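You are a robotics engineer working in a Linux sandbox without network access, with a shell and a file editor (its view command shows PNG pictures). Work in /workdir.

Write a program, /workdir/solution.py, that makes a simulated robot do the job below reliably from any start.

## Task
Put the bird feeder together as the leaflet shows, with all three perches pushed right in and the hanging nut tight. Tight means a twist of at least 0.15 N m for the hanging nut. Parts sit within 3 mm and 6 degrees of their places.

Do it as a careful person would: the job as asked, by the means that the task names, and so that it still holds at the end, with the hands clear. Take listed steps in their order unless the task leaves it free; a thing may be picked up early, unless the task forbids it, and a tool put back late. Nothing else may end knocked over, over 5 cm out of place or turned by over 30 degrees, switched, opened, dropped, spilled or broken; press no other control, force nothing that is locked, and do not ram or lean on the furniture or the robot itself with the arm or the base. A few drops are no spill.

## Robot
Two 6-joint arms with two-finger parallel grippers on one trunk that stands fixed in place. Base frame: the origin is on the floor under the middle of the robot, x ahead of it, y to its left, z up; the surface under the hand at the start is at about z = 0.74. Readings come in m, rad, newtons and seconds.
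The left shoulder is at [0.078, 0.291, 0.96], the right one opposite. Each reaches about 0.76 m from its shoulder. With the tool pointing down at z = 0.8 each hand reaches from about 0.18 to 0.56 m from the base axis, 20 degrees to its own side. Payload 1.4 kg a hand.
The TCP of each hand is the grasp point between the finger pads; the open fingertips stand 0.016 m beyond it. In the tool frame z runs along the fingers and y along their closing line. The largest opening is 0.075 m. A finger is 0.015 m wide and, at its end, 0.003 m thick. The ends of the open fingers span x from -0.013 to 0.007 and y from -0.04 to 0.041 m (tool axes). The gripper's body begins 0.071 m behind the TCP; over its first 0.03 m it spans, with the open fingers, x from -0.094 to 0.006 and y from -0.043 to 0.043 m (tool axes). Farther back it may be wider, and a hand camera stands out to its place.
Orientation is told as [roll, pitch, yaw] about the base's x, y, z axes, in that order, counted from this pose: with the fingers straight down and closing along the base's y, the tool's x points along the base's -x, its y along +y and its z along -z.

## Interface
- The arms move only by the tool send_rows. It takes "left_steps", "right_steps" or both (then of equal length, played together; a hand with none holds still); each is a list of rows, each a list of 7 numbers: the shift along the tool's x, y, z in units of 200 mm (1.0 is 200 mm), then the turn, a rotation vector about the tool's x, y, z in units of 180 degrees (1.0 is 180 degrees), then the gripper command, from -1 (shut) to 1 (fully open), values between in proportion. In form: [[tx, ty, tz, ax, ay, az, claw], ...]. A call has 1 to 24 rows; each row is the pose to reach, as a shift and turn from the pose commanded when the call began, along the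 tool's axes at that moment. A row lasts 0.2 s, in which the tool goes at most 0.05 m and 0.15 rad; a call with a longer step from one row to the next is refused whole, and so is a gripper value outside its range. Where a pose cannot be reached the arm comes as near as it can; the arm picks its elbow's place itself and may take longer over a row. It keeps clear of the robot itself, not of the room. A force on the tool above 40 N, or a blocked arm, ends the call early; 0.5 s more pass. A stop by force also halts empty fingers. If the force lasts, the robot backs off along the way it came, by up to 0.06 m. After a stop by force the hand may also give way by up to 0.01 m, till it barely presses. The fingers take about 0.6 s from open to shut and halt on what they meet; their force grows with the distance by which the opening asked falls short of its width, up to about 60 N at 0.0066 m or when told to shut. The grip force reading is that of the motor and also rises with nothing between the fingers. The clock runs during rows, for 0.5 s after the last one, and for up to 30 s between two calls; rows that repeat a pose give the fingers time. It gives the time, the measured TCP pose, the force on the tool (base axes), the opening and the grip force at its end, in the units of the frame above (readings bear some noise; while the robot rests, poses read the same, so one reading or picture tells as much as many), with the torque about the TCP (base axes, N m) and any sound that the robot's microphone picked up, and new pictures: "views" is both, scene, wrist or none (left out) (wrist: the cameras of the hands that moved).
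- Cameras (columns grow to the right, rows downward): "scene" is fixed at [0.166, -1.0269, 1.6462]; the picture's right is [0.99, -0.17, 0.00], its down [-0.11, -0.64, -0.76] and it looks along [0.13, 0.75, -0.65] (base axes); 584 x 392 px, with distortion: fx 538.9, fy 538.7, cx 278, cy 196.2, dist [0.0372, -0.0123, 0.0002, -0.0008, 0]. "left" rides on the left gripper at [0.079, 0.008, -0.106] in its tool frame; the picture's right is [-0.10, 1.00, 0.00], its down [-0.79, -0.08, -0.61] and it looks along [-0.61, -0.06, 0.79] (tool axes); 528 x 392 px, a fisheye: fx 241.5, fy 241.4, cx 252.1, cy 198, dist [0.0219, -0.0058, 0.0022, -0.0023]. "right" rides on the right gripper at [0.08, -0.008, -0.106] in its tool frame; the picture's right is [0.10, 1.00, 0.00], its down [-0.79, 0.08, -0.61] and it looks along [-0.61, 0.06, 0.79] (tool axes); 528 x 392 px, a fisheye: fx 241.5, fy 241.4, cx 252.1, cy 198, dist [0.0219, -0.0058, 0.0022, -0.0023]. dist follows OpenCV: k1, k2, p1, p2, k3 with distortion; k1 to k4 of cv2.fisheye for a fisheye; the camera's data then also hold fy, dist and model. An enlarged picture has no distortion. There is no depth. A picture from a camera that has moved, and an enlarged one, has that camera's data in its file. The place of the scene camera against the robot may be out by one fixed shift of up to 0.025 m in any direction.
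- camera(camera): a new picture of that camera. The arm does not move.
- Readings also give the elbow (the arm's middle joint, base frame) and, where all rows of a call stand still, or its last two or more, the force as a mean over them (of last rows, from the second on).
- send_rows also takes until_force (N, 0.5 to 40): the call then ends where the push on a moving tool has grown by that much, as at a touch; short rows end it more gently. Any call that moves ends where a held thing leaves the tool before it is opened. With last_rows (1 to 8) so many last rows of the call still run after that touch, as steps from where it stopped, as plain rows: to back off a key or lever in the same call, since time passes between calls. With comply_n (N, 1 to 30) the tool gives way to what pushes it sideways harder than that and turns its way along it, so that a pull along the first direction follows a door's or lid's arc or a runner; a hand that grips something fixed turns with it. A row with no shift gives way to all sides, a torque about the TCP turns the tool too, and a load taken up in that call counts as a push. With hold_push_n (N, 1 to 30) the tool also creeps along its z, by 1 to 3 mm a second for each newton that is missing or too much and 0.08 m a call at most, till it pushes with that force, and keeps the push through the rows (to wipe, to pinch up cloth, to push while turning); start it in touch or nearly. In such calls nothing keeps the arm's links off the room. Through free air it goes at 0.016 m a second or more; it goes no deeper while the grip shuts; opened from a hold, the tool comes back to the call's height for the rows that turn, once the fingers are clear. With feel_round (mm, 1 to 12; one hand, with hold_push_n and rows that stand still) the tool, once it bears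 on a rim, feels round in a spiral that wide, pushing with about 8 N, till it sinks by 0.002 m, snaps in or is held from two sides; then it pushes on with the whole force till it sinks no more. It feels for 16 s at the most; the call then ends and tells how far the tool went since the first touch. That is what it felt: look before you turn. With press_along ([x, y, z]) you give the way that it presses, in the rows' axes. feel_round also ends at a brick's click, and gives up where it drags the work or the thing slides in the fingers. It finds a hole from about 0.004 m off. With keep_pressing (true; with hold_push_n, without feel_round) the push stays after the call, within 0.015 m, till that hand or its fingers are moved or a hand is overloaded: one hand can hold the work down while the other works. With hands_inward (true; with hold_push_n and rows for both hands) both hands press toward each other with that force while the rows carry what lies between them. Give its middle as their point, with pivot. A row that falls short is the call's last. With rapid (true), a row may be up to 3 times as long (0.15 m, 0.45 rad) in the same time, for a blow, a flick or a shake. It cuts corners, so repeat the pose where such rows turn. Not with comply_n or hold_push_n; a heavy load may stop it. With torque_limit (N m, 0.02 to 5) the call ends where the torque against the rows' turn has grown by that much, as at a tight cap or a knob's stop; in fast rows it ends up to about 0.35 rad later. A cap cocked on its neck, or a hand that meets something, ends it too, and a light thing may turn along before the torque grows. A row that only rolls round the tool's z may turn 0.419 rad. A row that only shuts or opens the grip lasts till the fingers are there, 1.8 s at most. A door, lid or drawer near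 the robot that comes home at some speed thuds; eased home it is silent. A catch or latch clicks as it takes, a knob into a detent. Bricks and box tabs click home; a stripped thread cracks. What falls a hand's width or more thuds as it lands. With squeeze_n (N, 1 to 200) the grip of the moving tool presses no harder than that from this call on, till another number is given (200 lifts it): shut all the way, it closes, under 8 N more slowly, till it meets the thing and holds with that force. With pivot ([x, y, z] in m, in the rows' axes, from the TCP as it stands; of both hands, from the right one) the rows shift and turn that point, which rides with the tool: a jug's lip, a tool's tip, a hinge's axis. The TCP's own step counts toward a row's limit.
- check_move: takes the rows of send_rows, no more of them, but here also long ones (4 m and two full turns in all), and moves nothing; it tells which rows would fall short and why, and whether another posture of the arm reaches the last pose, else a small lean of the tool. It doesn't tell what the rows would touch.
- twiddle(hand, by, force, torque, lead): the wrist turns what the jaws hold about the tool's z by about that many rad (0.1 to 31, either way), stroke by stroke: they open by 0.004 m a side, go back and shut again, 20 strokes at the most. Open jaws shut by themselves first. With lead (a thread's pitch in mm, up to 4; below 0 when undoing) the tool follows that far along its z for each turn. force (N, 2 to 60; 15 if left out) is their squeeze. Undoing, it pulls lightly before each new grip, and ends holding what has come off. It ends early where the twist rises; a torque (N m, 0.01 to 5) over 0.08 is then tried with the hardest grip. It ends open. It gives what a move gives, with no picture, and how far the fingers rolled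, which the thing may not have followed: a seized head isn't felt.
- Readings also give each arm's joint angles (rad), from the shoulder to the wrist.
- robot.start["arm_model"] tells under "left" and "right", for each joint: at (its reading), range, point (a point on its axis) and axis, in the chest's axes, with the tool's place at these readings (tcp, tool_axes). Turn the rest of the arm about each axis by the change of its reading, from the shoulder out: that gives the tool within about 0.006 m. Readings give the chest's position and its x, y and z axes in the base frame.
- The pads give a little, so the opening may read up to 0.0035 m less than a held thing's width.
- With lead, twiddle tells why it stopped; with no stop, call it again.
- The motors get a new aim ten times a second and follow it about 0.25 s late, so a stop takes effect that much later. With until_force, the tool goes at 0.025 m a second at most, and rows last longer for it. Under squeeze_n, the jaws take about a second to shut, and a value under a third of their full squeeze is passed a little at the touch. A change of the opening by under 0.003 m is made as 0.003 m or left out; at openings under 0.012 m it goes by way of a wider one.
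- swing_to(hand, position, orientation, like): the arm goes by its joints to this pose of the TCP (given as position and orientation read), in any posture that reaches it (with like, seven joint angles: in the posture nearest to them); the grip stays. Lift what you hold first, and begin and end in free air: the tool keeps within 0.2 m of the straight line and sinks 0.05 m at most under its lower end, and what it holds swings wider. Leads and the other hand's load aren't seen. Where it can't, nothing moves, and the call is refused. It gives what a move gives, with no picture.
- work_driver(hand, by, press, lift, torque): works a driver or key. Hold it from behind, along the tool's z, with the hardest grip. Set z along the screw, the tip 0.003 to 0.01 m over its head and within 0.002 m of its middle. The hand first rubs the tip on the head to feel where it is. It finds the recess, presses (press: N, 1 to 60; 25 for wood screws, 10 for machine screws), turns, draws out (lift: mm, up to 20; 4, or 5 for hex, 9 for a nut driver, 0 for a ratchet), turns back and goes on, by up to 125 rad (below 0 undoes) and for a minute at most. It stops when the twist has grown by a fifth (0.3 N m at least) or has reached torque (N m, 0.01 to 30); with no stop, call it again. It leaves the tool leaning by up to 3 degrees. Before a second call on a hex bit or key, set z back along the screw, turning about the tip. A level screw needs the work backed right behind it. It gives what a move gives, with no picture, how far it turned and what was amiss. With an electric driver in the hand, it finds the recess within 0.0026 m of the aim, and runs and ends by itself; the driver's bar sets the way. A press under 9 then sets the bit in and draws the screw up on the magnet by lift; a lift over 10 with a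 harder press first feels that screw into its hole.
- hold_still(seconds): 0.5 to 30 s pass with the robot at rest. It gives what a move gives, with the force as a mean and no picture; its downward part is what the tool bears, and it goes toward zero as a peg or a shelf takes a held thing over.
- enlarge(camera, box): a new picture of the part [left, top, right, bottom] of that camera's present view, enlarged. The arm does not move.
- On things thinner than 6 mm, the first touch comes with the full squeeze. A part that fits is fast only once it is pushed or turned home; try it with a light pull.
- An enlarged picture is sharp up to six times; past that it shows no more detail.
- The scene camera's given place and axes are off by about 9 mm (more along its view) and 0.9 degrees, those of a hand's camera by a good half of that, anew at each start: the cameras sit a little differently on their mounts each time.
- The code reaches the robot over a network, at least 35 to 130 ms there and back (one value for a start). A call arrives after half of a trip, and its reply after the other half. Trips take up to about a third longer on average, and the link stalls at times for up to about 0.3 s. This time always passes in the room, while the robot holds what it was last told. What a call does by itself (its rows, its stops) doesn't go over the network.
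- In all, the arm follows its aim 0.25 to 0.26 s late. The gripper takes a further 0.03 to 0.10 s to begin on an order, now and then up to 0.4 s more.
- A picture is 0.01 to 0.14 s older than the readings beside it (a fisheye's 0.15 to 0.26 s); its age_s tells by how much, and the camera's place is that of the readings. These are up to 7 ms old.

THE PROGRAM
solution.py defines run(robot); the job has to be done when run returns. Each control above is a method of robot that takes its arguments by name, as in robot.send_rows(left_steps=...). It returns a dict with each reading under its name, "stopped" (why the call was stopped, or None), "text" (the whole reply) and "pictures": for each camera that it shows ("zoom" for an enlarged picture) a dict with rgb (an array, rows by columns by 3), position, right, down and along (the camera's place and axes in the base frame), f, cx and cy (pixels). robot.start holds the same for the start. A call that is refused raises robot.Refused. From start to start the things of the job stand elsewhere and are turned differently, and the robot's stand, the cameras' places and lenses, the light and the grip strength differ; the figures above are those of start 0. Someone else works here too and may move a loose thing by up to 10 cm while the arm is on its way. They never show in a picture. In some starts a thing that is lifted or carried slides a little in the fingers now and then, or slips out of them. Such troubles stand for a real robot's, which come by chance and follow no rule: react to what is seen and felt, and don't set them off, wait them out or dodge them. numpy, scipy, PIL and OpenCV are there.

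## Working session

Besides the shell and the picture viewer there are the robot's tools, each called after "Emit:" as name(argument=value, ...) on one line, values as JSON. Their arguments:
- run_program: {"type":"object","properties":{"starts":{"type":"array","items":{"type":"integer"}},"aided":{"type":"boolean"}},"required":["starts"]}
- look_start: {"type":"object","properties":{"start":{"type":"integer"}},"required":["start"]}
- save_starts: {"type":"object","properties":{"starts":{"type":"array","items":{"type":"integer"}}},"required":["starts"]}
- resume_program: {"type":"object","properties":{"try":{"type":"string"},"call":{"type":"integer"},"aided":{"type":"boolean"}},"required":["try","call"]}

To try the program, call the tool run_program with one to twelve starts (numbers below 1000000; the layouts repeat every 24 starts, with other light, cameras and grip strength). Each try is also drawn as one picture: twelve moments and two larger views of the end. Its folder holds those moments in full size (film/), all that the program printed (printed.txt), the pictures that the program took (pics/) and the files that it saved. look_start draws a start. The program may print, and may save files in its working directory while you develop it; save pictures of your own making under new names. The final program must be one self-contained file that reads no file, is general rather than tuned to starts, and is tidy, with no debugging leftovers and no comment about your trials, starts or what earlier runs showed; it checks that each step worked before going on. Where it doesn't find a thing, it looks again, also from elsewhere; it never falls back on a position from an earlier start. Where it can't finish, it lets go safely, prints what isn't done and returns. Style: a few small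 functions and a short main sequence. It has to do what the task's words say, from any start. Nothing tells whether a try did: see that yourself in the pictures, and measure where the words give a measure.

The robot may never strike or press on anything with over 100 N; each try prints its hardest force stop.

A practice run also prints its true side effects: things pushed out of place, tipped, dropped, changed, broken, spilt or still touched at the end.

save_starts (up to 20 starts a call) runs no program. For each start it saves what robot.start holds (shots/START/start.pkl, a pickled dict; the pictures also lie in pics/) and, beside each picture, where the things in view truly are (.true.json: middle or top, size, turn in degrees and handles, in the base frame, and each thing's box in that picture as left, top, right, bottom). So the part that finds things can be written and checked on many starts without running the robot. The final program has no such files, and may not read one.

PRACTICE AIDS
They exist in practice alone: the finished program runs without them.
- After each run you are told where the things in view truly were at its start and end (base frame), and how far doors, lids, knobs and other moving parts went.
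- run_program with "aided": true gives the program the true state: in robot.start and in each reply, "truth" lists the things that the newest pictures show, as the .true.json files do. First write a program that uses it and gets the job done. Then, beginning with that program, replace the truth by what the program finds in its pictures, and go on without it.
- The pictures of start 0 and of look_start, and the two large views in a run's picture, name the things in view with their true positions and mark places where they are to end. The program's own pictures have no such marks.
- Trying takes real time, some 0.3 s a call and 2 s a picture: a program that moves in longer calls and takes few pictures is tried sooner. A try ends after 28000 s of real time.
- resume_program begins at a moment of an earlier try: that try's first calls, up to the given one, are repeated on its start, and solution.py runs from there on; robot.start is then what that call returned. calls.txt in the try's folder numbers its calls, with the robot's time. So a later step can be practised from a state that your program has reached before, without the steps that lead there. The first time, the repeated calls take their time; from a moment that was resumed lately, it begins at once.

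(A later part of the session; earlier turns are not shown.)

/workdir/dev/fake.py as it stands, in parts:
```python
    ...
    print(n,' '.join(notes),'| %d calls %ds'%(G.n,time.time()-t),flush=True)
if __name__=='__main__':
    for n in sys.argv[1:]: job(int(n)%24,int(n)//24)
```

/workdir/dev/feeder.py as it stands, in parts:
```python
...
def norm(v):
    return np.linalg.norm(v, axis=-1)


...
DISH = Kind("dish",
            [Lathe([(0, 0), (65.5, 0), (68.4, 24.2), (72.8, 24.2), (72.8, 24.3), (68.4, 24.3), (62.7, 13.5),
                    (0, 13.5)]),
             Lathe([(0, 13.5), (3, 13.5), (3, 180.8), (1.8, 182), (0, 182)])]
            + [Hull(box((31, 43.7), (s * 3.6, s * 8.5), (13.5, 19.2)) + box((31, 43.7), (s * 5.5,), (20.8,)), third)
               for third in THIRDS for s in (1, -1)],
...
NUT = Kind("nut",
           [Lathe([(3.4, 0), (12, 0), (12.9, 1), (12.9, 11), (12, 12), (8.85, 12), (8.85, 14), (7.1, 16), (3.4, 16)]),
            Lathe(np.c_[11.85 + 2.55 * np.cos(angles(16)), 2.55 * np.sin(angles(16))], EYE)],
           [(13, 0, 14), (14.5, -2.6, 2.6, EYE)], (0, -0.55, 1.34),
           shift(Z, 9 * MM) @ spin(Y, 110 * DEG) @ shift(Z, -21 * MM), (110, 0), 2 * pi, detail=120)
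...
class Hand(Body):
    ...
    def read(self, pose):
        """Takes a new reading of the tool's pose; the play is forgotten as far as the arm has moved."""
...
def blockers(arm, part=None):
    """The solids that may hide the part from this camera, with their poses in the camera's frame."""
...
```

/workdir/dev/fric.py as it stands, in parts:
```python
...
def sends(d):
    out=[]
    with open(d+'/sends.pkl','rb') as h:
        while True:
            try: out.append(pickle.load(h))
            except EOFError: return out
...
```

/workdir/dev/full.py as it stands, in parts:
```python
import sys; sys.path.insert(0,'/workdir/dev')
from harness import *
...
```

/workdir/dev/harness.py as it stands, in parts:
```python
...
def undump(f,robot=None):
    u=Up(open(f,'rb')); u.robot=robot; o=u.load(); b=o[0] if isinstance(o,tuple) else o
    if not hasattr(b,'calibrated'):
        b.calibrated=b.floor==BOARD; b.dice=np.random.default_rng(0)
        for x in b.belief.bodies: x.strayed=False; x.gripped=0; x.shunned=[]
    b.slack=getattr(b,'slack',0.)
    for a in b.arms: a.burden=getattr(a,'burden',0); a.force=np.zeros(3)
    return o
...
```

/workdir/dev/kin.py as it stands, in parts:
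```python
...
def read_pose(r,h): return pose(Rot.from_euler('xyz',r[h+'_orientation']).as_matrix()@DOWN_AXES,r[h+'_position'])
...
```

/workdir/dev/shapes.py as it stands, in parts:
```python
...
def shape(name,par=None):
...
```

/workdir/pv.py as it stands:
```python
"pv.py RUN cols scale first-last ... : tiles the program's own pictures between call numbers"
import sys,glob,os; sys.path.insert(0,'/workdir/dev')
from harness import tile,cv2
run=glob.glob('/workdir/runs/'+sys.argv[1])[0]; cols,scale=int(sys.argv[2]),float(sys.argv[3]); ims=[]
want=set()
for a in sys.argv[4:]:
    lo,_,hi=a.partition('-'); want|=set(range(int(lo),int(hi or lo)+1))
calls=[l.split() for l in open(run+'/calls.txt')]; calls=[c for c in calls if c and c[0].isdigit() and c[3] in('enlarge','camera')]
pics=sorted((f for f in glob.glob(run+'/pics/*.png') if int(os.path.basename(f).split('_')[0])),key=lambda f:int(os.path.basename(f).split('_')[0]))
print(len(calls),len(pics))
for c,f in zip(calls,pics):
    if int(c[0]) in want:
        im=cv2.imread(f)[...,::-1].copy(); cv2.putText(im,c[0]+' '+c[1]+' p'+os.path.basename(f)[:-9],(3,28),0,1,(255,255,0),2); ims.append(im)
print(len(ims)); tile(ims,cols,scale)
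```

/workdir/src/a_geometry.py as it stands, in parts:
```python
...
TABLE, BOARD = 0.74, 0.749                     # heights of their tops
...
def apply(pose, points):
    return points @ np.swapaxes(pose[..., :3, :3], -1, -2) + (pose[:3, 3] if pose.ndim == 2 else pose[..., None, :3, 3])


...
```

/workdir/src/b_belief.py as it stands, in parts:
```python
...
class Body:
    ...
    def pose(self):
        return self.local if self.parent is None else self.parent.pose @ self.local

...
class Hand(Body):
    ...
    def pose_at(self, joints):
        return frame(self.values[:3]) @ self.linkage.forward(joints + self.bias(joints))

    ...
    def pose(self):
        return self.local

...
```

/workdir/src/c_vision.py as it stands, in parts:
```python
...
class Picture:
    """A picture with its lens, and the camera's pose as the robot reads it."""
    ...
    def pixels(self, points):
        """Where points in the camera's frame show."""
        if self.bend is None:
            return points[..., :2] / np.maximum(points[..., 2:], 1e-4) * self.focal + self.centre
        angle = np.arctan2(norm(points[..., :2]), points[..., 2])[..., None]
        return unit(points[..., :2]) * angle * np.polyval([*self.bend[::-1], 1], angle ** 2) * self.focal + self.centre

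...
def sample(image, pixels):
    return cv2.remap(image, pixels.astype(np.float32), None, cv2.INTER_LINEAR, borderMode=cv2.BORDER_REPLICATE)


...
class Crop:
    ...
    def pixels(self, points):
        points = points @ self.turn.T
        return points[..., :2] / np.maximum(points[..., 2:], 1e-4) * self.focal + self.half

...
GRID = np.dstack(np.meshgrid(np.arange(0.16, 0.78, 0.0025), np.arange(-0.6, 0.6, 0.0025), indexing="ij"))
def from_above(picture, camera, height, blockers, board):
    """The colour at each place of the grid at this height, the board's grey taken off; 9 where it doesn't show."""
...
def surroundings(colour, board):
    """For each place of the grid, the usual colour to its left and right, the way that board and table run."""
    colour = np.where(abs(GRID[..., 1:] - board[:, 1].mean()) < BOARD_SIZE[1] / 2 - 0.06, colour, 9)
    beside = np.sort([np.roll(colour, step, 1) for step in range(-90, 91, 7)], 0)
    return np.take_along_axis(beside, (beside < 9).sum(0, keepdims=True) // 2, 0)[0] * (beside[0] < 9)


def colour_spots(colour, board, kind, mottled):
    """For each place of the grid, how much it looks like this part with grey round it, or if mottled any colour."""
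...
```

View /workdir/pics/m.png

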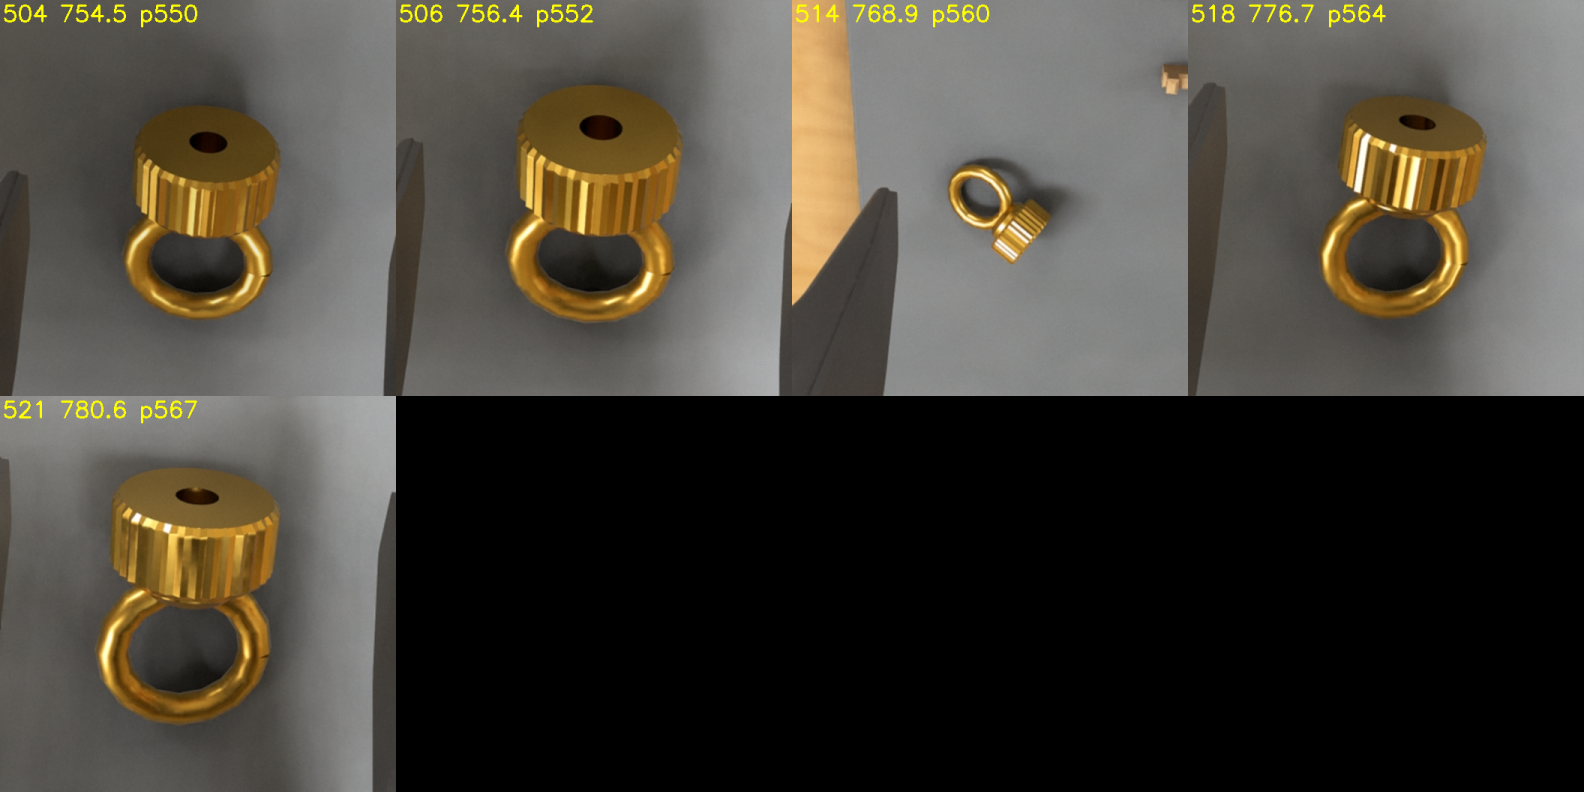

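```bash
cd /workdir && sed -n '500,528p' runs/098_start211/calls.txt | cut -c1-220; python3 - <<'EOF'
import sys,pickle; sys.path.insert(0,'dev')
from harness import *
def load(run):
    out=[]
    with open(f'runs/{run}/sends.pkl','rb') as h:
        while True:
            try: out.append(pickle.load(h))
            except EOFError: return out
S=load('098_start211')
b,side,idx,pic,_=undump('runs/098_start211/m/0506.pkl')
arm=b.right
print('nut',b.nut.pose.round(4),b.nut.middle*1e3)
for s in S:
    if 502<=s['n']<=526:
        P=arm.pose_at(s['q1']); tips=apply(P,array([[0,.024,.016],[0,-.024,.016],[-.013,.024,.016],[.007,.024,.016]]))
        print(s['n'],s['side'],s['who'][-4:],s['force'],'tcp',(P[:3,3]*1e3).round(1),'z',P[:3,2],'y',P[:3,1],'tip z',(tips[:,2]*1e3).round(1),'lead',((s['a1']-s['q1'])*1e3).round())
print(BOARD)
EOF
grep -n "FINGER_BALLS\|^TIPS\|^NUT\|^BOARD" -A3 src/a_geometry.py src/b_belief.py | head -60
```

```text
500 744.2 s enlarge
501 747.8 s send_rows
502 749.3 s send_rows
503 754.3 s send_rows
504 754.5 s enlarge
505 756.4 s send_rows
506 756.4 s enlarge
507 758.3 s send_rows
508 759.7 s send_rows
509 760.9 s send_rows
510 762.7 s send_rows
511 767.7 s send_rows
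512 768.4 s send_rows
513 768.5 s enlarge
514 768.9 s enlarge
515 770.9 s send_rows
516 775.9 s send_rows
517 776.6 s send_rows
518 776.7 s enlarge
519 777.0 s enlarge
520 780.6 s send_rows
521 780.6 s enlarge
522 782.6 s send_rows
523 783.5 s send_rows
524 784.5 s send_rows
525 787.1 s send_rows
526 788.9 s send_rows
527 788.9 s enlarge
528 794.3 s send_rows
nut [[ 0.16  0.9  -0.4   0.46]
 [ 0.3  -0.43 -0.85 -0.33]
 [-0.94  0.02 -0.34  0.76]
 [ 0.    0.    0.    1.  ]] [ 448.87 -352.79  757.52]
502 right ['grasp', 'open_for', 'grip', 'grip'] [0.5, 0.1, 0.3] tcp [ 297.  -330.3 1004.1] z [ 0.06  0.01 -1.  ] y [0.   1.   0.01] tip z [988.3 987.9 989.  987.9] lead [ 3. -0.  6.  1.  1. -2.]
503 right ['travel', 'try_travel', 'follow', '<genexpr>'] [0.5, 0.1, 0.5] tcp [ 454.4 -341.9  816.3] z [ 0.13  0.23 -0.97] y [ 0.9  -0.43  0.02] tip z [801.2 800.4 797.9 803. ] lead [-3. 11. 10. -5. -3.  9.]
505 right ['grasp', 'settle', 'follow', '<genexpr>'] [0.7, -0.4, 2.0] tcp [ 454.  -343.6  794.3] z [ 0.13  0.22 -0.97] y [ 0.9  -0.44  0.02] tip z [779.3 778.3 776.  781.1] lead [-1. 16. 10. -8.  7.  8.]
507 right ['grasp', 'settle', 'follow', '<genexpr>'] [0.5, -0.7, 0.6] tcp [ 454.6 -341.7  773. ] z [ 0.13  0.22 -0.97] y [ 0.9  -0.44  0.02] tip z [758.  757.1 754.7 759.8] lead [ 2. 15.  9. -7.  6.  2.]
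508 right ['g', 'grasp', 'grip', 'grip'] [-0.6, -0.4, -0.1] tcp [ 454.2 -341.8  771.9] z [ 0.13  0.22 -0.97] y [ 0.9  -0.44  0.02] tip z [756.9 755.9 753.6 758.7] lead [0. 0. 0. 0. 0. 0.]
509 right ['do_step', 'free_hands', 'grip', 'grip'] [-0.3, 0.0, -0.4] tcp [ 454.2 -341.8  771.8] z [ 0.13  0.22 -0.97] y [ 0.9  -0.44  0.02] tip z [756.8 755.8 753.5 758.6] lead [-0.  0. -1.  1. -0. -1.]
510 right ['free_hands', 'withdraw', 'follow', '<genexpr>'] [-0.6, -0.1, -0.8] tcp [ 452.5 -340.7  814.8] z [ 0.12  0.22 -0.97] y [ 0.9  -0.44  0.01] tip z [799.6 799.  796.3 801.4] lead [ -2. -17.  -8.   4.  -1.  -1.]
511 right ['park', 'try_travel', 'follow', '<genexpr>'] [0.2, -1.0, -0.5] tcp [ 299.1 -331.8  999.8] z [ 0.05 -0.   -1.  ] y [ 0.  1. -0.] tip z [983.8 983.8 984.4 983.5] lead [ 10.  -9. -11.   6.   6.  -3.]
512 right ['park', 'try_travel', 'follow', '<genexpr>'] [-0.6, -0.4, -1.2] tcp [ 299.2 -331.7  999.8] z [ 0.05 -0.   -1.  ] y [-0.  1. -0.] tip z [983.8 983.8 984.4 983.4] lead [ 7. -9. -9.  6.  5. -2.]
515 right ['grasp', 'open_for', 'grip', 'grip'] [0.0, -0.1, -0.9] tcp [ 298.5 -331.6 1000.1] z [ 0.04  0.   -1.  ] y [-0.  1. -0.] tip z [984.1 984.1 984.7 983.8] lead [  6. -10.  -8.   1.   6.  -1.]
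516 right ['travel', 'try_travel', 'follow', '<genexpr>'] [0.1, 0.1, 0.0] tcp [ 454.6 -342.7  816.5] z [ 0.23  0.43 -0.87] y [ 0.9  -0.43  0.03] tip z [803.2 801.9 796.8 806.7] lead [-11.  14.  11.  -2. -13.   3.]
517 right ['travel', 'try_travel', 'follow', '<genexpr>'] [-0.2, -0.8, 1.0] tcp [ 454.6 -342.7  816.5] z [ 0.23  0.43 -0.87] y [ 0.9  -0.43  0.03] tip z [803.2 801.9 796.8 806.6] lead [ -7.  12.  11.  -6. -10.   4.]
520 right ['grasp', 'settle', 'follow', '<genexpr>'] [0.5, 0.0, 0.7] tcp [ 456.1 -344.8  789.9] z [ 0.24  0.44 -0.87] y [ 0.87 -0.49 -0.01] tip z [775.7 776.3 769.3 779.2] lead [-6. 15.  4. -1. -6.  5.]
522 right ['grasp', 'settle', 'follow', '<genexpr>'] [-0.2, -0.4, 0.5] tcp [ 454.4 -345.   771.6] z [ 0.24  0.44 -0.87] y [ 0.87 -0.49 -0.01] tip z [757.6 758.  751.1 761.1] lead [-5. 16.  5. -6. -4. -8.]
523 right ['grasp', 'settle', 'follow', '<genexpr>'] [0.1, 0.1, 1.0] tcp [ 454.1 -345.5  769.8] z [ 0.24  0.44 -0.87] y [ 0.87 -0.49 -0.01] tip z [755.7 756.2 749.2 759.2] lead [ -4.  11.   7. -10.   8.  -7.]
524 right ['grasp', 'settle', 'follow', '<genexpr>'] [0.1, 0.1, 1.3] tcp [ 456.1 -346.8  769.8] z [ 0.24  0.43 -0.87] y [ 0.87 -0.49  0.  ] tip z [755.9 755.9 749.5 759.4] lead [-4. 11.  7. -4.  6. -7.]
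525 right ['g', 'grasp', 'grip', 'grip'] [-0.7, 0.7, 0.8] tcp [ 455.8 -346.6  769.9] z [ 0.24  0.43 -0.87] y [ 0.87 -0.49 -0.  ] tip z [756.  756.  749.5 759.4] lead [-3. 11.  7. -7.  7. -6.]
526 right ['pick', 'settle', 'follow', '<genexpr>'] [-1.1, 0.5, -0.9] tcp [ 455.2 -347.2  811.6] z [ 0.24  0.43 -0.87] y [ 0.87 -0.49 -0.01] tip z [797.5 797.8 791.1 800.9] lead [ -3. -19.  -6.   5.   2.  -6.]
0.749
src/a_geometry.py:25:BOARD_SIZE = array([0.34, 0.84])
src/a_geometry.py-26-FINGERS_DOWN = np.diag([-1.0, 1, -1, 1])
src/a_geometry.py-27-OPEN = 0.075
src/a_geometry.py-28-
--
src/a_geometry.py:267:NUT = Kind("nut",
src/a_geometry.py-268-           [Lathe([(3.4, 0), (12, 0), (12.9, 1), (12.9, 11), (12, 12), (8.85, 12), (8.85, 14), (7.1, 16), (3.4, 16)]),
src/a_geometry.py-269-            Lathe(np.c_[11.85 + 2.55 * np.cos(angles(16)), 2.55 * np.sin(angles(16))], EYE)],
src/a_geometry.py-270-           [(13, 0, 14), (14.5, -2.6, 2.6, EYE)], (0, -0.55, 1.34),
--
src/a_geometry.py:275:TIPS = Kind("fingertips",
src/a_geometry.py-276-            [Hull(box((6, -6), (s * 37.5, s * 39.8), (16,)) + box((6,), (s * 37.5, s * 44.9), (-11.4,))
src/a_geometry.py-277-                  + box((-26.9,), (s * 37.5, s * 39.8), (-11.4,))) for s in (1, -1)],
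src/a_geometry.py-278-            [(18, -46, 46, spin(X, pi / 2))], (-1, 0, 0), cut=-0.011)
--
src/a_geometry.py:287:FINGER_BALLS = array([(-4, 2, 13, 3), (4, 2, 13, 3), (-7, 2, 3, 4), (3, 2, 3, 4), (-14, 4, -9, 6), (1, 4, -9, 6),
src/a_geometry.py-288-                      (-23, 6, -22, 9), (-2, 6, -22, 9), (-37, 10, -38, 12), (-5, 10, -38, 12), (-82, 14, -62, 13),
src/a_geometry.py-289-                      (-57, 14, -56, 15), (-32, 14, -56, 15), (-8, 14, -58, 15)]) * MM
src/a_geometry.py-290-PALM_BALLS = array([(x, y, -87, 18) for x in (-77, -44, -11) for y in (-27, 0, 27)]
```

```bash
cd /workdir && awk '$1>=538 && $1<=582 && $4=="camera"{printf "%s ",$1}' runs/098_start211/calls.txt; echo; python3 pv.py '098_start211' 3 1 $(awk '$1>=540 && $1<=582 && $4=="camera"{printf "%s ",$1}' runs/098_start211/calls.txt); sed -n '/^def features/,/^def sample/p;/^def from_above/,$p' src/c_vision.py; grep -n "GRID" src/*.py | head -5
```

```text
538 543 546 549 553 557 560 564 568 572 575 579 
486 486
11
def features(rgb):
    """Log brightness and two log colour ratios."""
    return np.log(soften(rgb)) @ MIX


class Crop:
    """The surroundings of a part in a picture, as a camera turned toward the part would see them."""

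    def __init__(self, picture, kind, pose, margin):
        sight = apply(pose, kind.middle)
        self.turn = Rotation.align_vectors(Z, unit(sight))[0].as_matrix()
        reach = min(kind.radius / norm(sight), 0.9)
        native = picture.focal[0] / unit(sight)[2]
        self.focal = min(native, kind.detail / reach)
        self.size, self.half = reach * self.focal, int(min((reach + margin / norm(sight)) * self.focal, 320))
        rows, columns = np.mgrid[-self.half:self.half + 1, -self.half:self.half + 1] / self.focal
        smooth = cv2.GaussianBlur(picture.rgb.astype(np.float32), (0, 0), 0.4 * native / self.focal - 0.2)
        self.rgb = sample(smooth, picture.pixels(np.dstack([columns, rows, 1 + 0 * rows]) @ self.turn))
        self.picture, self.soft, self.features = picture, soften(self.rgb), features(self.rgb)

    def pixels(self, points):
        points = points @ self.turn.T
        return points[..., :2] / np.maximum(points[..., 2:], 1e-4) * self.focal + self.half

    def shows(self, points):
        return self.picture.shows(points) & (abs(self.pixels(points) - self.half) < self.half - 2).all(-1)

    def rates(self, pose, points):
        """How the pixels of a part's points move with each twist of the part."""
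        points = apply(pose, points)
        rates = np.stack([self.pixels(points + axis * 1e-6) - self.pixels(points) for axis in (X, Y, Z)], -1) / 1e-6
        return np.concatenate([rates, np.cross((points - pose[:3, 3])[:, None], rates)], -1)

    def slopes(self, colour, scale):
        """Per pixel of the shrunk crop: the direction of any edge, and the way in which this colour fades."""
        small = cv2.resize(self.features, None, fx=scale, fy=scale, interpolation=cv2.INTER_AREA)
        gx, gy = (cv2.Sobel(small, -1, *order, scale=1 / 8) for order in ((1, 0), (0, 1)))
        floor = 0.01 + 0.025 * norm(colour)
        power = (gx ** 2 + gy ** 2).sum(-1) + floor ** 2
        cx, cy = gx @ unit(colour), gy @ unit(colour)
        fade = np.sqrt(cx ** 2 + cy ** 2 + (2 * floor) ** 2)
        maps = [(gx ** 2 - gy ** 2).sum(-1) / power, 2 * (gx * gy).sum(-1) / power, -cx / fade, -cy / fade]
        return cv2.GaussianBlur(np.dstack(maps).astype(np.float32), (0, 0), 0.8)


class Edges:
    """The edges of a part that a crop should show, in the part's frame. Poses are in the camera's frame."""

    def __init__(self, crop, kind, pose, blockers, spacing):
        eye = inv(pose)[:3, 3]
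        step = max(norm(eye - kind.middle) / crop.focal * spacing, 0.6 * MM)
        points, tangents, outward, sharp = map(np.concatenate, zip(*[s.edges(eye, step) for s in kind.solids]))
        open_view = kind.clear | (first_hit(kind.solids, SAME, eye, points + outward * 0.12 * MM - eye) > 0.9995)
        points, tangents, sharp = points[open_view], tangents[open_view], sharp[open_view]
        sideways = unit(np.cross(points - eye, tangents))
        free = [np.isinf(first_hit(kind.solids, SAME, eye, points + s * sideways * 0.35 * MM - eye)) for s in (1, -1)]
        side = free[0].astype(int) - free[1]
        keep = (sharp & kind.colour.any() | (side != 0)) & (points[:, 2] > kind.cut)
        keep &= norm(np.cross(unit(points - eye), tangents)) > 0.15
        rays, whole = apply(pose, points), max(keep.sum(), 1)
        keep &= crop.shows(rays)
        for solids, at in blockers:
            keep &= first_hit(solids, at, np.zeros(3), rays) > 1
        self.crop, self.enough = crop, keep.sum() > max(15, 0.12 * whole)
        self.points, self.outermost = points[keep], side[keep] != 0
        self.outline = self.outermost & kind.colour.any()
        self.tangents = tangents[keep] * np.where(side[keep] < 0, -1, 1)[:, None]

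    def project(self, pose):
        """The edges' pixels, and their normals in the crop, outward on the outline."""
        pixels = self.crop.pixels(apply(pose, self.points))
        ahead = unit(self.crop.pixels(apply(pose, self.points + self.tangents * 1e-4)) - pixels)
        return pixels, ahead[:, ::-1] * [-1, 1]

    def template(self, pose):
        """The edges' pixels, and the weights with which a crop's slopes there add up to a score."""
        pixels, normals = self.project(pose)
        nx, ny = normals.T
        weights = np.c_[nx * nx - ny * ny, 2 * nx * ny, normals * self.outline[:, None]]
        return pixels, (weights / (len(pixels) + self.outline.sum() + 10)).astype(np.float32)

    def match(self, pose, reach, colour):
        """The likeliest step in the crop across each edge: its pixel, the normal, and a weight."""
        pixels, normals = self.project(pose)
        offsets = np.arange(-reach - 2, reach + 2.1, 0.5)
        line = pixels[:, None] + normals[:, None] * offsets[:, None]
        profile = sum(sample(self.crop.soft, line + normals[:, None, ::-1] * [k, -k]) for k in (-1.5, 0, 1.5))
        profile = profile / profile.mean(1, keepdims=True) @ MIX      # a logarithm would draw edges to their dark side
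        slope, offsets = (profile[:, 4:] - profile[:, :-4]) / 2, offsets[3:-3]
        fading = -slope @ unit(colour)
        tinted = np.hypot(slope[..., 0] / 2, np.where(fading > 0, fading, fading / 2)) * np.where(fading > 0, 1, 0.6)
        strength = np.where(self.outline[:, None], tinted, norm(slope))
        before, here, after = strength[:, :-2], strength[:, 1:-1], strength[:, 2:]
        score = ((here > before) & (here >= after)) * here / (here + 0.06) * np.exp(-(offsets / reach) ** 2)
        best = np.arange(len(pixels)), score.argmax(1)
        before, here, after = before[best], here[best], after[best]
        found = offsets[best[1]] + np.clip((after - before) / (4 * here - 2 * (before + after) + 1e-9), -1, 1) / 2
        faint = np.clip(0.05 * norm(colour), 0.01, 0.02)
        return pixels + normals * found[:, None], normals, (score[best] > 0) * here ** 2 / (here ** 2 + faint ** 2)


def scan(crop, kind, poses, doubt, blockers):
    """Slides the edges of each pose over the crop; gives the index of the best, it shifted, and the doubt left."""
    rates, scale = crop.rates(poses[0], kind.middle[None])[0], min(1, 45 / crop.size)
    scatter = rates @ doubt @ rates.T + np.eye(2) * (2 / scale) ** 2
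    gain = doubt @ rates.T @ inv(scatter)
    reach = int(min(3 * np.sqrt(scatter.trace()) * scale, 70))
    maps = np.pad(crop.slopes(kind.colour, scale), ((reach, reach + 1), (reach, reach + 1), (0, 0)))
    moves = np.dstack(np.meshgrid(*[np.arange(-reach, reach + 1) / scale] * 2))
    scores = np.tile(-0.004 * (moves @ inv(scatter) * moves).sum(-1), (len(poses), 1, 1))
    for pose, score in zip(poses, scores):
        for pixel, weights in zip(*Edges(crop, kind, pose, blockers, 3 / scale).template(pose)):
            u, v = ((pixel + 0.5) * scale).astype(int)
            score += maps[v:v + 2 * reach + 1, u:u + 2 * reach + 1] @ weights
    best, v, u = np.unravel_index(scores.argmax(), scores.shape)
    return best, nudge(poses[best], gain @ moves[v, u]), doubt - gain @ rates @ doubt


def sift(crop, kind, pose, doubt, blockers):
    """Tries many poses round this one, keeps to the best of them, and narrows down."""
    dice = np.random.default_rng(0)
    for size in (40, 70, 120):
        scale = min(1, size / crop.size)
        maps, edges = crop.slopes(kind.colour, scale), Edges(crop, kind, pose, blockers, 3 / scale)
        for _ in range(3 * edges.enough):
            twists = dice.multivariate_normal(np.zeros(6), doubt, 250, check_valid="ignore", method="eigh")
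            pixels = crop.pixels(apply(nudge(pose, twists), edges.points))
            scores = (sample(maps, (pixels + 0.5) * scale - 0.5) * edges.template(pose)[1]).sum((1, 2))
            elite = twists[np.argsort(-scores)[:20]]
            pose, doubt = nudge(pose, elite.mean(0)), np.cov(elite.T) + 0.2 * doubt
    return pose


def fit(crop, kind, pose, prior, doubt, blockers):
    """Pulls a pose onto the crop's edges, allowing that the outline shows a little swollen or shrunk.
    Gives the pose, the information gained, and the share of edges that agree."""
    trust, swell = block_diag(inv(doubt), 4), 0.0
    for reach in (5, 4, 3, 2):
        edges = Edges(crop, kind, pose, blockers, 5)
        if not edges.enough:
            return pose, 0 * doubt, 0.0
        found, normals, weights = edges.match(pose, reach, kind.colour)
        for width in np.maximum(reach * array([0.4, 0.25, 0.2, 0.2]), 0.5):
            misses = ((crop.pixels(apply(pose, edges.points)) - found) * normals).sum(1) + swell * edges.outermost
            rates = np.c_[(crop.rates(pose, edges.points) * normals[..., None]).sum(1), edges.outermost]
            pull = rates.T * 0.1 * weights / (width ** 2 + misses ** 2)
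            step = -solve(pull @ rates + trust, pull @ misses + trust @ np.r_[twist_between(prior, pose), swell])
            pose, swell = nudge(pose, step[:6]), swell + step[6]
    gained = pull @ rates
    gained -= np.outer(gained[6], gained[6]) / (gained[6, 6] + trust[6, 6])
    return pose, gained[:6, :6], np.average((abs(misses) < 1.2) * weights, weights=0.3 + edges.outline)


GRID = np.dstack(np.meshgrid(np.arange(0.16, 0.78, 0.0025), np.arange(-0.6, 0.6, 0.0025), indexing="ij"))


def from_above(picture, camera, height, blockers, board):
def from_above(picture, camera, height, blockers, board):
    """The colour at each place of the grid at this height, the board's grey taken off; 9 where it doesn't show."""
    """The colour at each place of the grid at this height, the board's grey taken off; 9 where it doesn't show."""
    points = apply(inv(camera), np.dstack([GRID, np.full(GRID.shape[:2], BOARD + height)]))
    points = apply(inv(camera), np.dstack([GRID, np.full(GRID.shape[:2], BOARD + height)]))
    coarse = points[1::3, 1::3]
    coarse = points[1::3, 1::3]
    hidden = np.any([first_hit(*blocker, np.zeros(3), coarse.reshape(-1, 3)) < 2 for blocker in blockers], 0)
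    hidden = np.any([first_hit(*blocker, np.zeros(3), coarse.reshape(-1, 3)) < 2 for blocker in blockers], 0)
    hidden = cv2.dilate(hidden.reshape(coarse.shape[:2]).astype(np.uint8), np.ones((2, 2)))
    hidden = cv2.dilate(hidden.reshape(coarse.shape[:2]).astype(np.uint8), np.ones((2, 2)))
    shown = picture.shows(points) & (cv2.resize(hidden, GRID.shape[1::-1]) == 0)
    shown = picture.shows(points) & (cv2.resize(hidden, GRID.shape[1::-1]) == 0)
    colour = sample(features(picture.rgb), picture.pixels(points))[..., 1:]
    colour = sample(features(picture.rgb), picture.pixels(points))[..., 1:]
    for reach in (0.6, 0.3, 0.15):
    for reach in (0.6, 0.3, 0.15):
        greyish = shown & (norm(colour) < reach) & (abs(GRID - board.mean(0)) < BOARD_SIZE / 2).all(-1)
        greyish = shown & (norm(colour) < reach) & (abs(GRID - board.mean(0)) < BOARD_SIZE / 2).all(-1)
        colour = colour - (np.median(colour[greyish], 0) if greyish.any() else 0)
        colour = colour - (np.median(colour[greyish], 0) if greyish.any() else 0)
    return np.where(shown[..., None], colour, 9)
    return np.where(shown[..., None], colour, 9)




def surroundings(colour, board):
def surroundings(colour, board):
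    """For each place of the grid, the usual colour to its left and right, the way that board and table run."""
    """For each place of the grid, the usual colour to its left and right, the way that board and table run."""
    colour = np.where(abs(GRID[..., 1:] - board[:, 1].mean()) < BOARD_SIZE[1] / 2 - 0.06, colour, 9)
    colour = np.where(abs(GRID[..., 1:] - board[:, 1].mean()) < BOARD_SIZE[1] / 2 - 0.06, colour, 9)
    beside = np.sort([np.roll(colour, step, 1) for step in range(-90, 91, 7)], 0)
    beside = np.sort([np.roll(colour, step, 1) for step in range(-90, 91, 7)], 0)
    return np.take_along_axis(beside, (beside < 9).sum(0, keepdims=True) // 2, 0)[0] * (beside[0] < 9)
    return np.take_along_axis(beside, (beside < 9).sum(0, keepdims=True) // 2, 0)[0] * (beside[0] < 9)




def colour_spots(colour, board, kind, mottled):
def colour_spots(colour, board, kind, mottled):
    """For each place of the grid, how much it looks like this part with grey round it, or if mottled any colour."""
    """For each place of the grid, how much it looks like this part with grey round it, or if mottled any colour."""
    ground = surroundings(colour, board) * (kind is not DISH)
    ground = surroundings(colour, board) * (kind is not DISH)
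    tint, change = kind.colour[1:] - ground * (0.5 if kind.clear else 1), colour - ground
    tint, change = kind.colour[1:] - ground * (0.5 if kind.clear else 1), colour - ground
    strength = np.maximum(norm(tint), 0.5 * norm(kind.colour))
    strength = np.maximum(norm(tint), 0.5 * norm(kind.colour))
    share = (change * tint).sum(-1) / strength ** 2
    share = (change * tint).sum(-1) / strength ** 2
    astray = (change * tint[..., ::-1] * [1, -1]).sum(-1) / strength / (0.04 + 0.08 * strength)
    astray = (change * tint[..., ::-1] * [1, -1]).sum(-1) / strength / (0.04 + 0.08 * strength)
    alike = np.exp(-(np.log(np.maximum(share, 1e-3)) / 0.5) ** 2 / 2 - astray ** 2 / 2) * (colour[..., 0] < 9)
    alike = np.exp(-(np.log(np.maximum(share, 1e-3)) / 0.5) ** 2 / 2 - astray ** 2 / 2) * (colour[..., 0] < 9)
    grey = norm(colour) < np.minimum(0.25, 0.6 * strength)
    grey = norm(colour) < np.minimum(0.25, 0.6 * strength)
    plain = np.where(colour[..., 0] == 9, 0.5, np.where(mottled, 1 - alike, grey))
    plain = np.where(colour[..., 0] == 9, 0.5, np.where(mottled, 1 - alike, grey))
    inner = min(kind.bulk[0][1], 0.045) / 0.0025
    inner = min(kind.bulk[0][1], 0.045) / 0.0025
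    outer = (kind.bulk[0][1] if kind is DISH else kind.radius) / 0.0025 + 3
    outer = (kind.bulk[0][1] if kind is DISH else kind.radius) / 0.0025 + 3
    distance = np.hypot(*np.mgrid[-40:41, -40:41])
    distance = np.hypot(*np.mgrid[-40:41, -40:41])
    ring = (distance > outer) & (distance < outer + 4)
    ring = (distance > outer) & (distance < outer + 4)
    length = 2.5 if kind is PERCH else 1
    length = 2.5 if kind is PERCH else 1
    body = cv2.GaussianBlur(alike, (0, 0), 0.6 * inner * length)
    body = cv2.GaussianBlur(alike, (0, 0), 0.6 * inner * length)
    return body * length ** 0.7 * cv2.filter2D(plain, -1, ring / ring.sum()) ** (1 if kind is DISH else 2)
    return body * length ** 0.7 * cv2.filter2D(plain, -1, ring / ring.sum()) ** (1 if kind is DISH else 2)
src/c_vision.py:191:GRID = np.dstack(np.meshgrid(np.arange(0.16, 0.78, 0.0025), np.arange(-0.6, 0.6, 0.0025), indexing="ij"))
src/c_vision.py:196:    points = apply(inv(camera), np.dstack([GRID, np.full(GRID.shape[:2], BOARD + height)]))
src/c_vision.py:200:    shown = picture.shows(points) & (cv2.resize(hidden, GRID.shape[1::-1]) == 0)
src/c_vision.py:203:        greyish = shown & (norm(colour) < reach) & (abs(GRID - board.mean(0)) < BOARD_SIZE / 2).all(-1)
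src/c_vision.py:210:    colour = np.where(abs(GRID[..., 1:] - board[:, 1].mean()) < BOARD_SIZE[1] / 2 - 0.06, colour, 9)
```

View /workdir/pics/m.png

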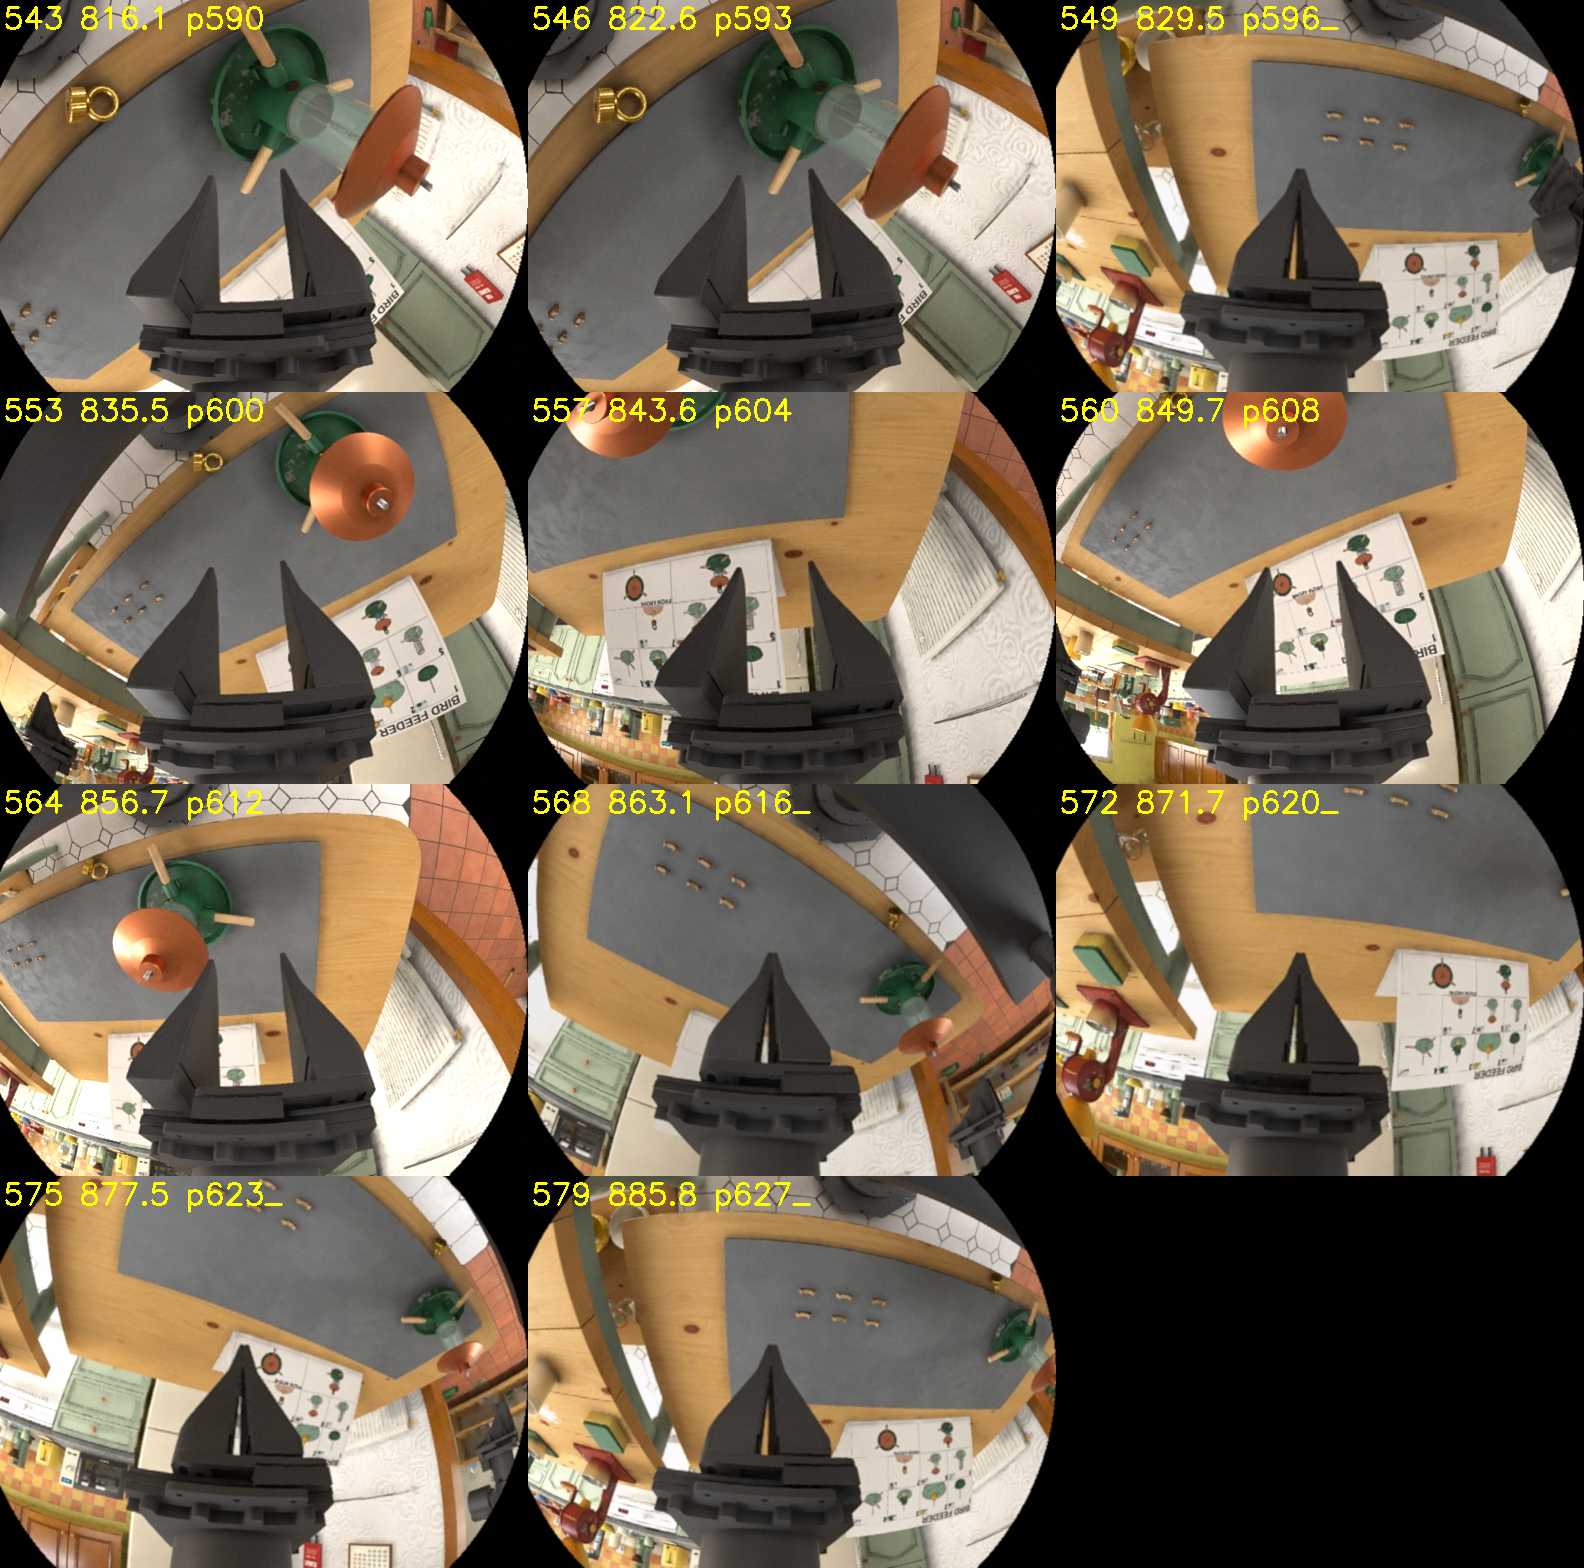

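```bash
cd /workdir && sed -n '1,32p' src/c_vision.py; ls runs/098_start211/pics | grep -E '^(590|600|612|616)_'; cat > dev/spots.py <<'EOF'
"spots.py RUN PICNUM CKCALL x y : the colour-spot map of a wide picture"
import sys,json,glob; sys.path.insert(0,'/workdir/dev')
from harness import *
def load_picture(run,num):
    f=glob.glob(f'/workdir/runs/{run}/pics/{int(num):03d}_*.png')[0]; d=json.load(open(f[:-4]+'.json')); d['rgb']=cv2.imread(f)[...,::-1].copy(); return d,f.split('_')[-1][:-4]
def state(run,call):
    f=min(glob.glob(f'/workdir/runs/{run}/m/*.pkl'),key=lambda f:abs(int(f[-8:-4])-int(call))); return undump(f)[0]
if __name__=='__main__':
    run=sys.argv[1]; ims=[]
    for a in sys.argv[4:]:
        num,call=a.split(':'); d,side=load_picture(run,num); b=state(run,call); arm=getattr(b,side); pic=Picture(d); arm.read(pic.read_pose@inv(arm.mount))
        part=b.nut; kind=NUT; hiding=[(s,p) for s,p in blockers(arm) if s is not DISH.solids]
        colour=from_above(pic,arm.camera.pose,apply(kind.rest,kind.middle)[2],hiding,b.board)
        spots=colour_spots(colour,b.board,kind,True); true=array(list(map(float,sys.argv[2:4])))
        near=norm(GRID-true)<.025; print(a,side,'near true %.2f'%spots[near].max(),'top %.2f'%spots.max(),GRID.reshape(-1,2)[spots.argmax()],'board',b.board.ravel())
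        c=colour[norm(GRID-true)<.012]; print('  colour',np.percentile(c,[10,50,90],0).round(2).tolist(),'ground',surroundings(colour,b.board)[norm(GRID-true)<.012].mean(0),kind.colour)
        pts=apply(inv(arm.camera.pose),np.dstack([GRID,np.full(GRID.shape[:2],BOARD+.009)]))
        rgb=np.clip(sample(pic.rgb.astype(np.float32),pic.pixels(pts)),0,255).astype(np.uint8)*(colour[...,:1]<9)
        ims+=[rgb.astype(np.uint8),np.repeat(np.clip(spots*600,0,255).astype(np.uint8)[...,None],3,2)]
    cv2.imwrite('/workdir/pics/m.png',cv2.resize(np.vstack([np.hstack(ims[i:i+2]) for i in range(0,len(ims),2)]),None,fx=1.5,fy=1.5)[...,::-1])
EOF
python3 dev/spots.py 098_start211 .253 .084 590:544 600:554 612:565 616:569
```

```text
# ---------------------------------------------------------------- seeing

MIX = np.float32([(1 / 3, -2.5, 1), (1 / 3, 2.5, 1), (1 / 3, 0, -2)])      # from red, green and blue to features


class Picture:
    """A picture with its lens, and the camera's pose as the robot reads it."""

    def __init__(self, data):
        self.rgb, self.bend = data["rgb"], data["dist"] if data.get("model") == "fisheye" else None
        self.focal, self.centre = array([data["f"], data.get("fy", data["f"])]), array([data["cx"], data["cy"]]) - 0.5
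        self.size = array(self.rgb.shape[1::-1])
        axes = Rotation.from_matrix(array([data["right"], data["down"], data["along"]]).T)
        self.read_pose = frame(data["position"], axes.as_rotvec())

    def pixels(self, points):
        """Where points in the camera's frame show."""
        if self.bend is None:
            return points[..., :2] / np.maximum(points[..., 2:], 1e-4) * self.focal + self.centre
        angle = np.arctan2(norm(points[..., :2]), points[..., 2])[..., None]
        return unit(points[..., :2]) * angle * np.polyval([*self.bend[::-1], 1], angle ** 2) * self.focal + self.centre

    def shows(self, points):
        pixels = self.pixels(points)
        return ((pixels > 3) & (pixels < self.size - 4)).all(-1) & (unit(points)[..., 2] > 0.45)


def sample(image, pixels):
    return cv2.remap(image, pixels.astype(np.float32), None, cv2.INTER_LINEAR, borderMode=cv2.BORDER_REPLICATE)

590_left.json
590_left.png
600_left.json
600_left.png
612_left.json
612_left.png
616_right.json
616_right.png
590:544 left near true 0.16 top 0.26 [0.45 0.56] board [ 0.27 -0.41  0.61  0.43]
  colour [[-0.81, 1.0], [-0.64, 1.33], [-0.47, 2.09]] ground [-0.66  1.1 ] [ 0.   -0.55  1.34]
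600:554 left near true 0.06 top 0.33 [0.64 0.36] board [ 0.27 -0.41  0.61  0.43]
  colour [[-0.8, 1.07], [-0.61, 1.48], [-0.45, 2.06]] ground [-0.67  1.13] [ 0.   -0.55  1.34]
612:565 left near true 0.14 top 0.39 [0.64 0.59] board [ 0.27 -0.41  0.61  0.43]
  colour [[-0.78, 0.99], [-0.63, 1.42], [-0.46, 2.1]] ground [-0.66  1.07] [ 0.   -0.55  1.34]
616:569 right near true 0.02 top 0.34 [0.57 0.43] board [ 0.27 -0.41  0.61  0.43]
  colour [[-0.76, 1.38], [-0.68, 1.65], [-0.55, 2.03]] ground [-0.65  1.12] [ 0.   -0.55  1.34]
```

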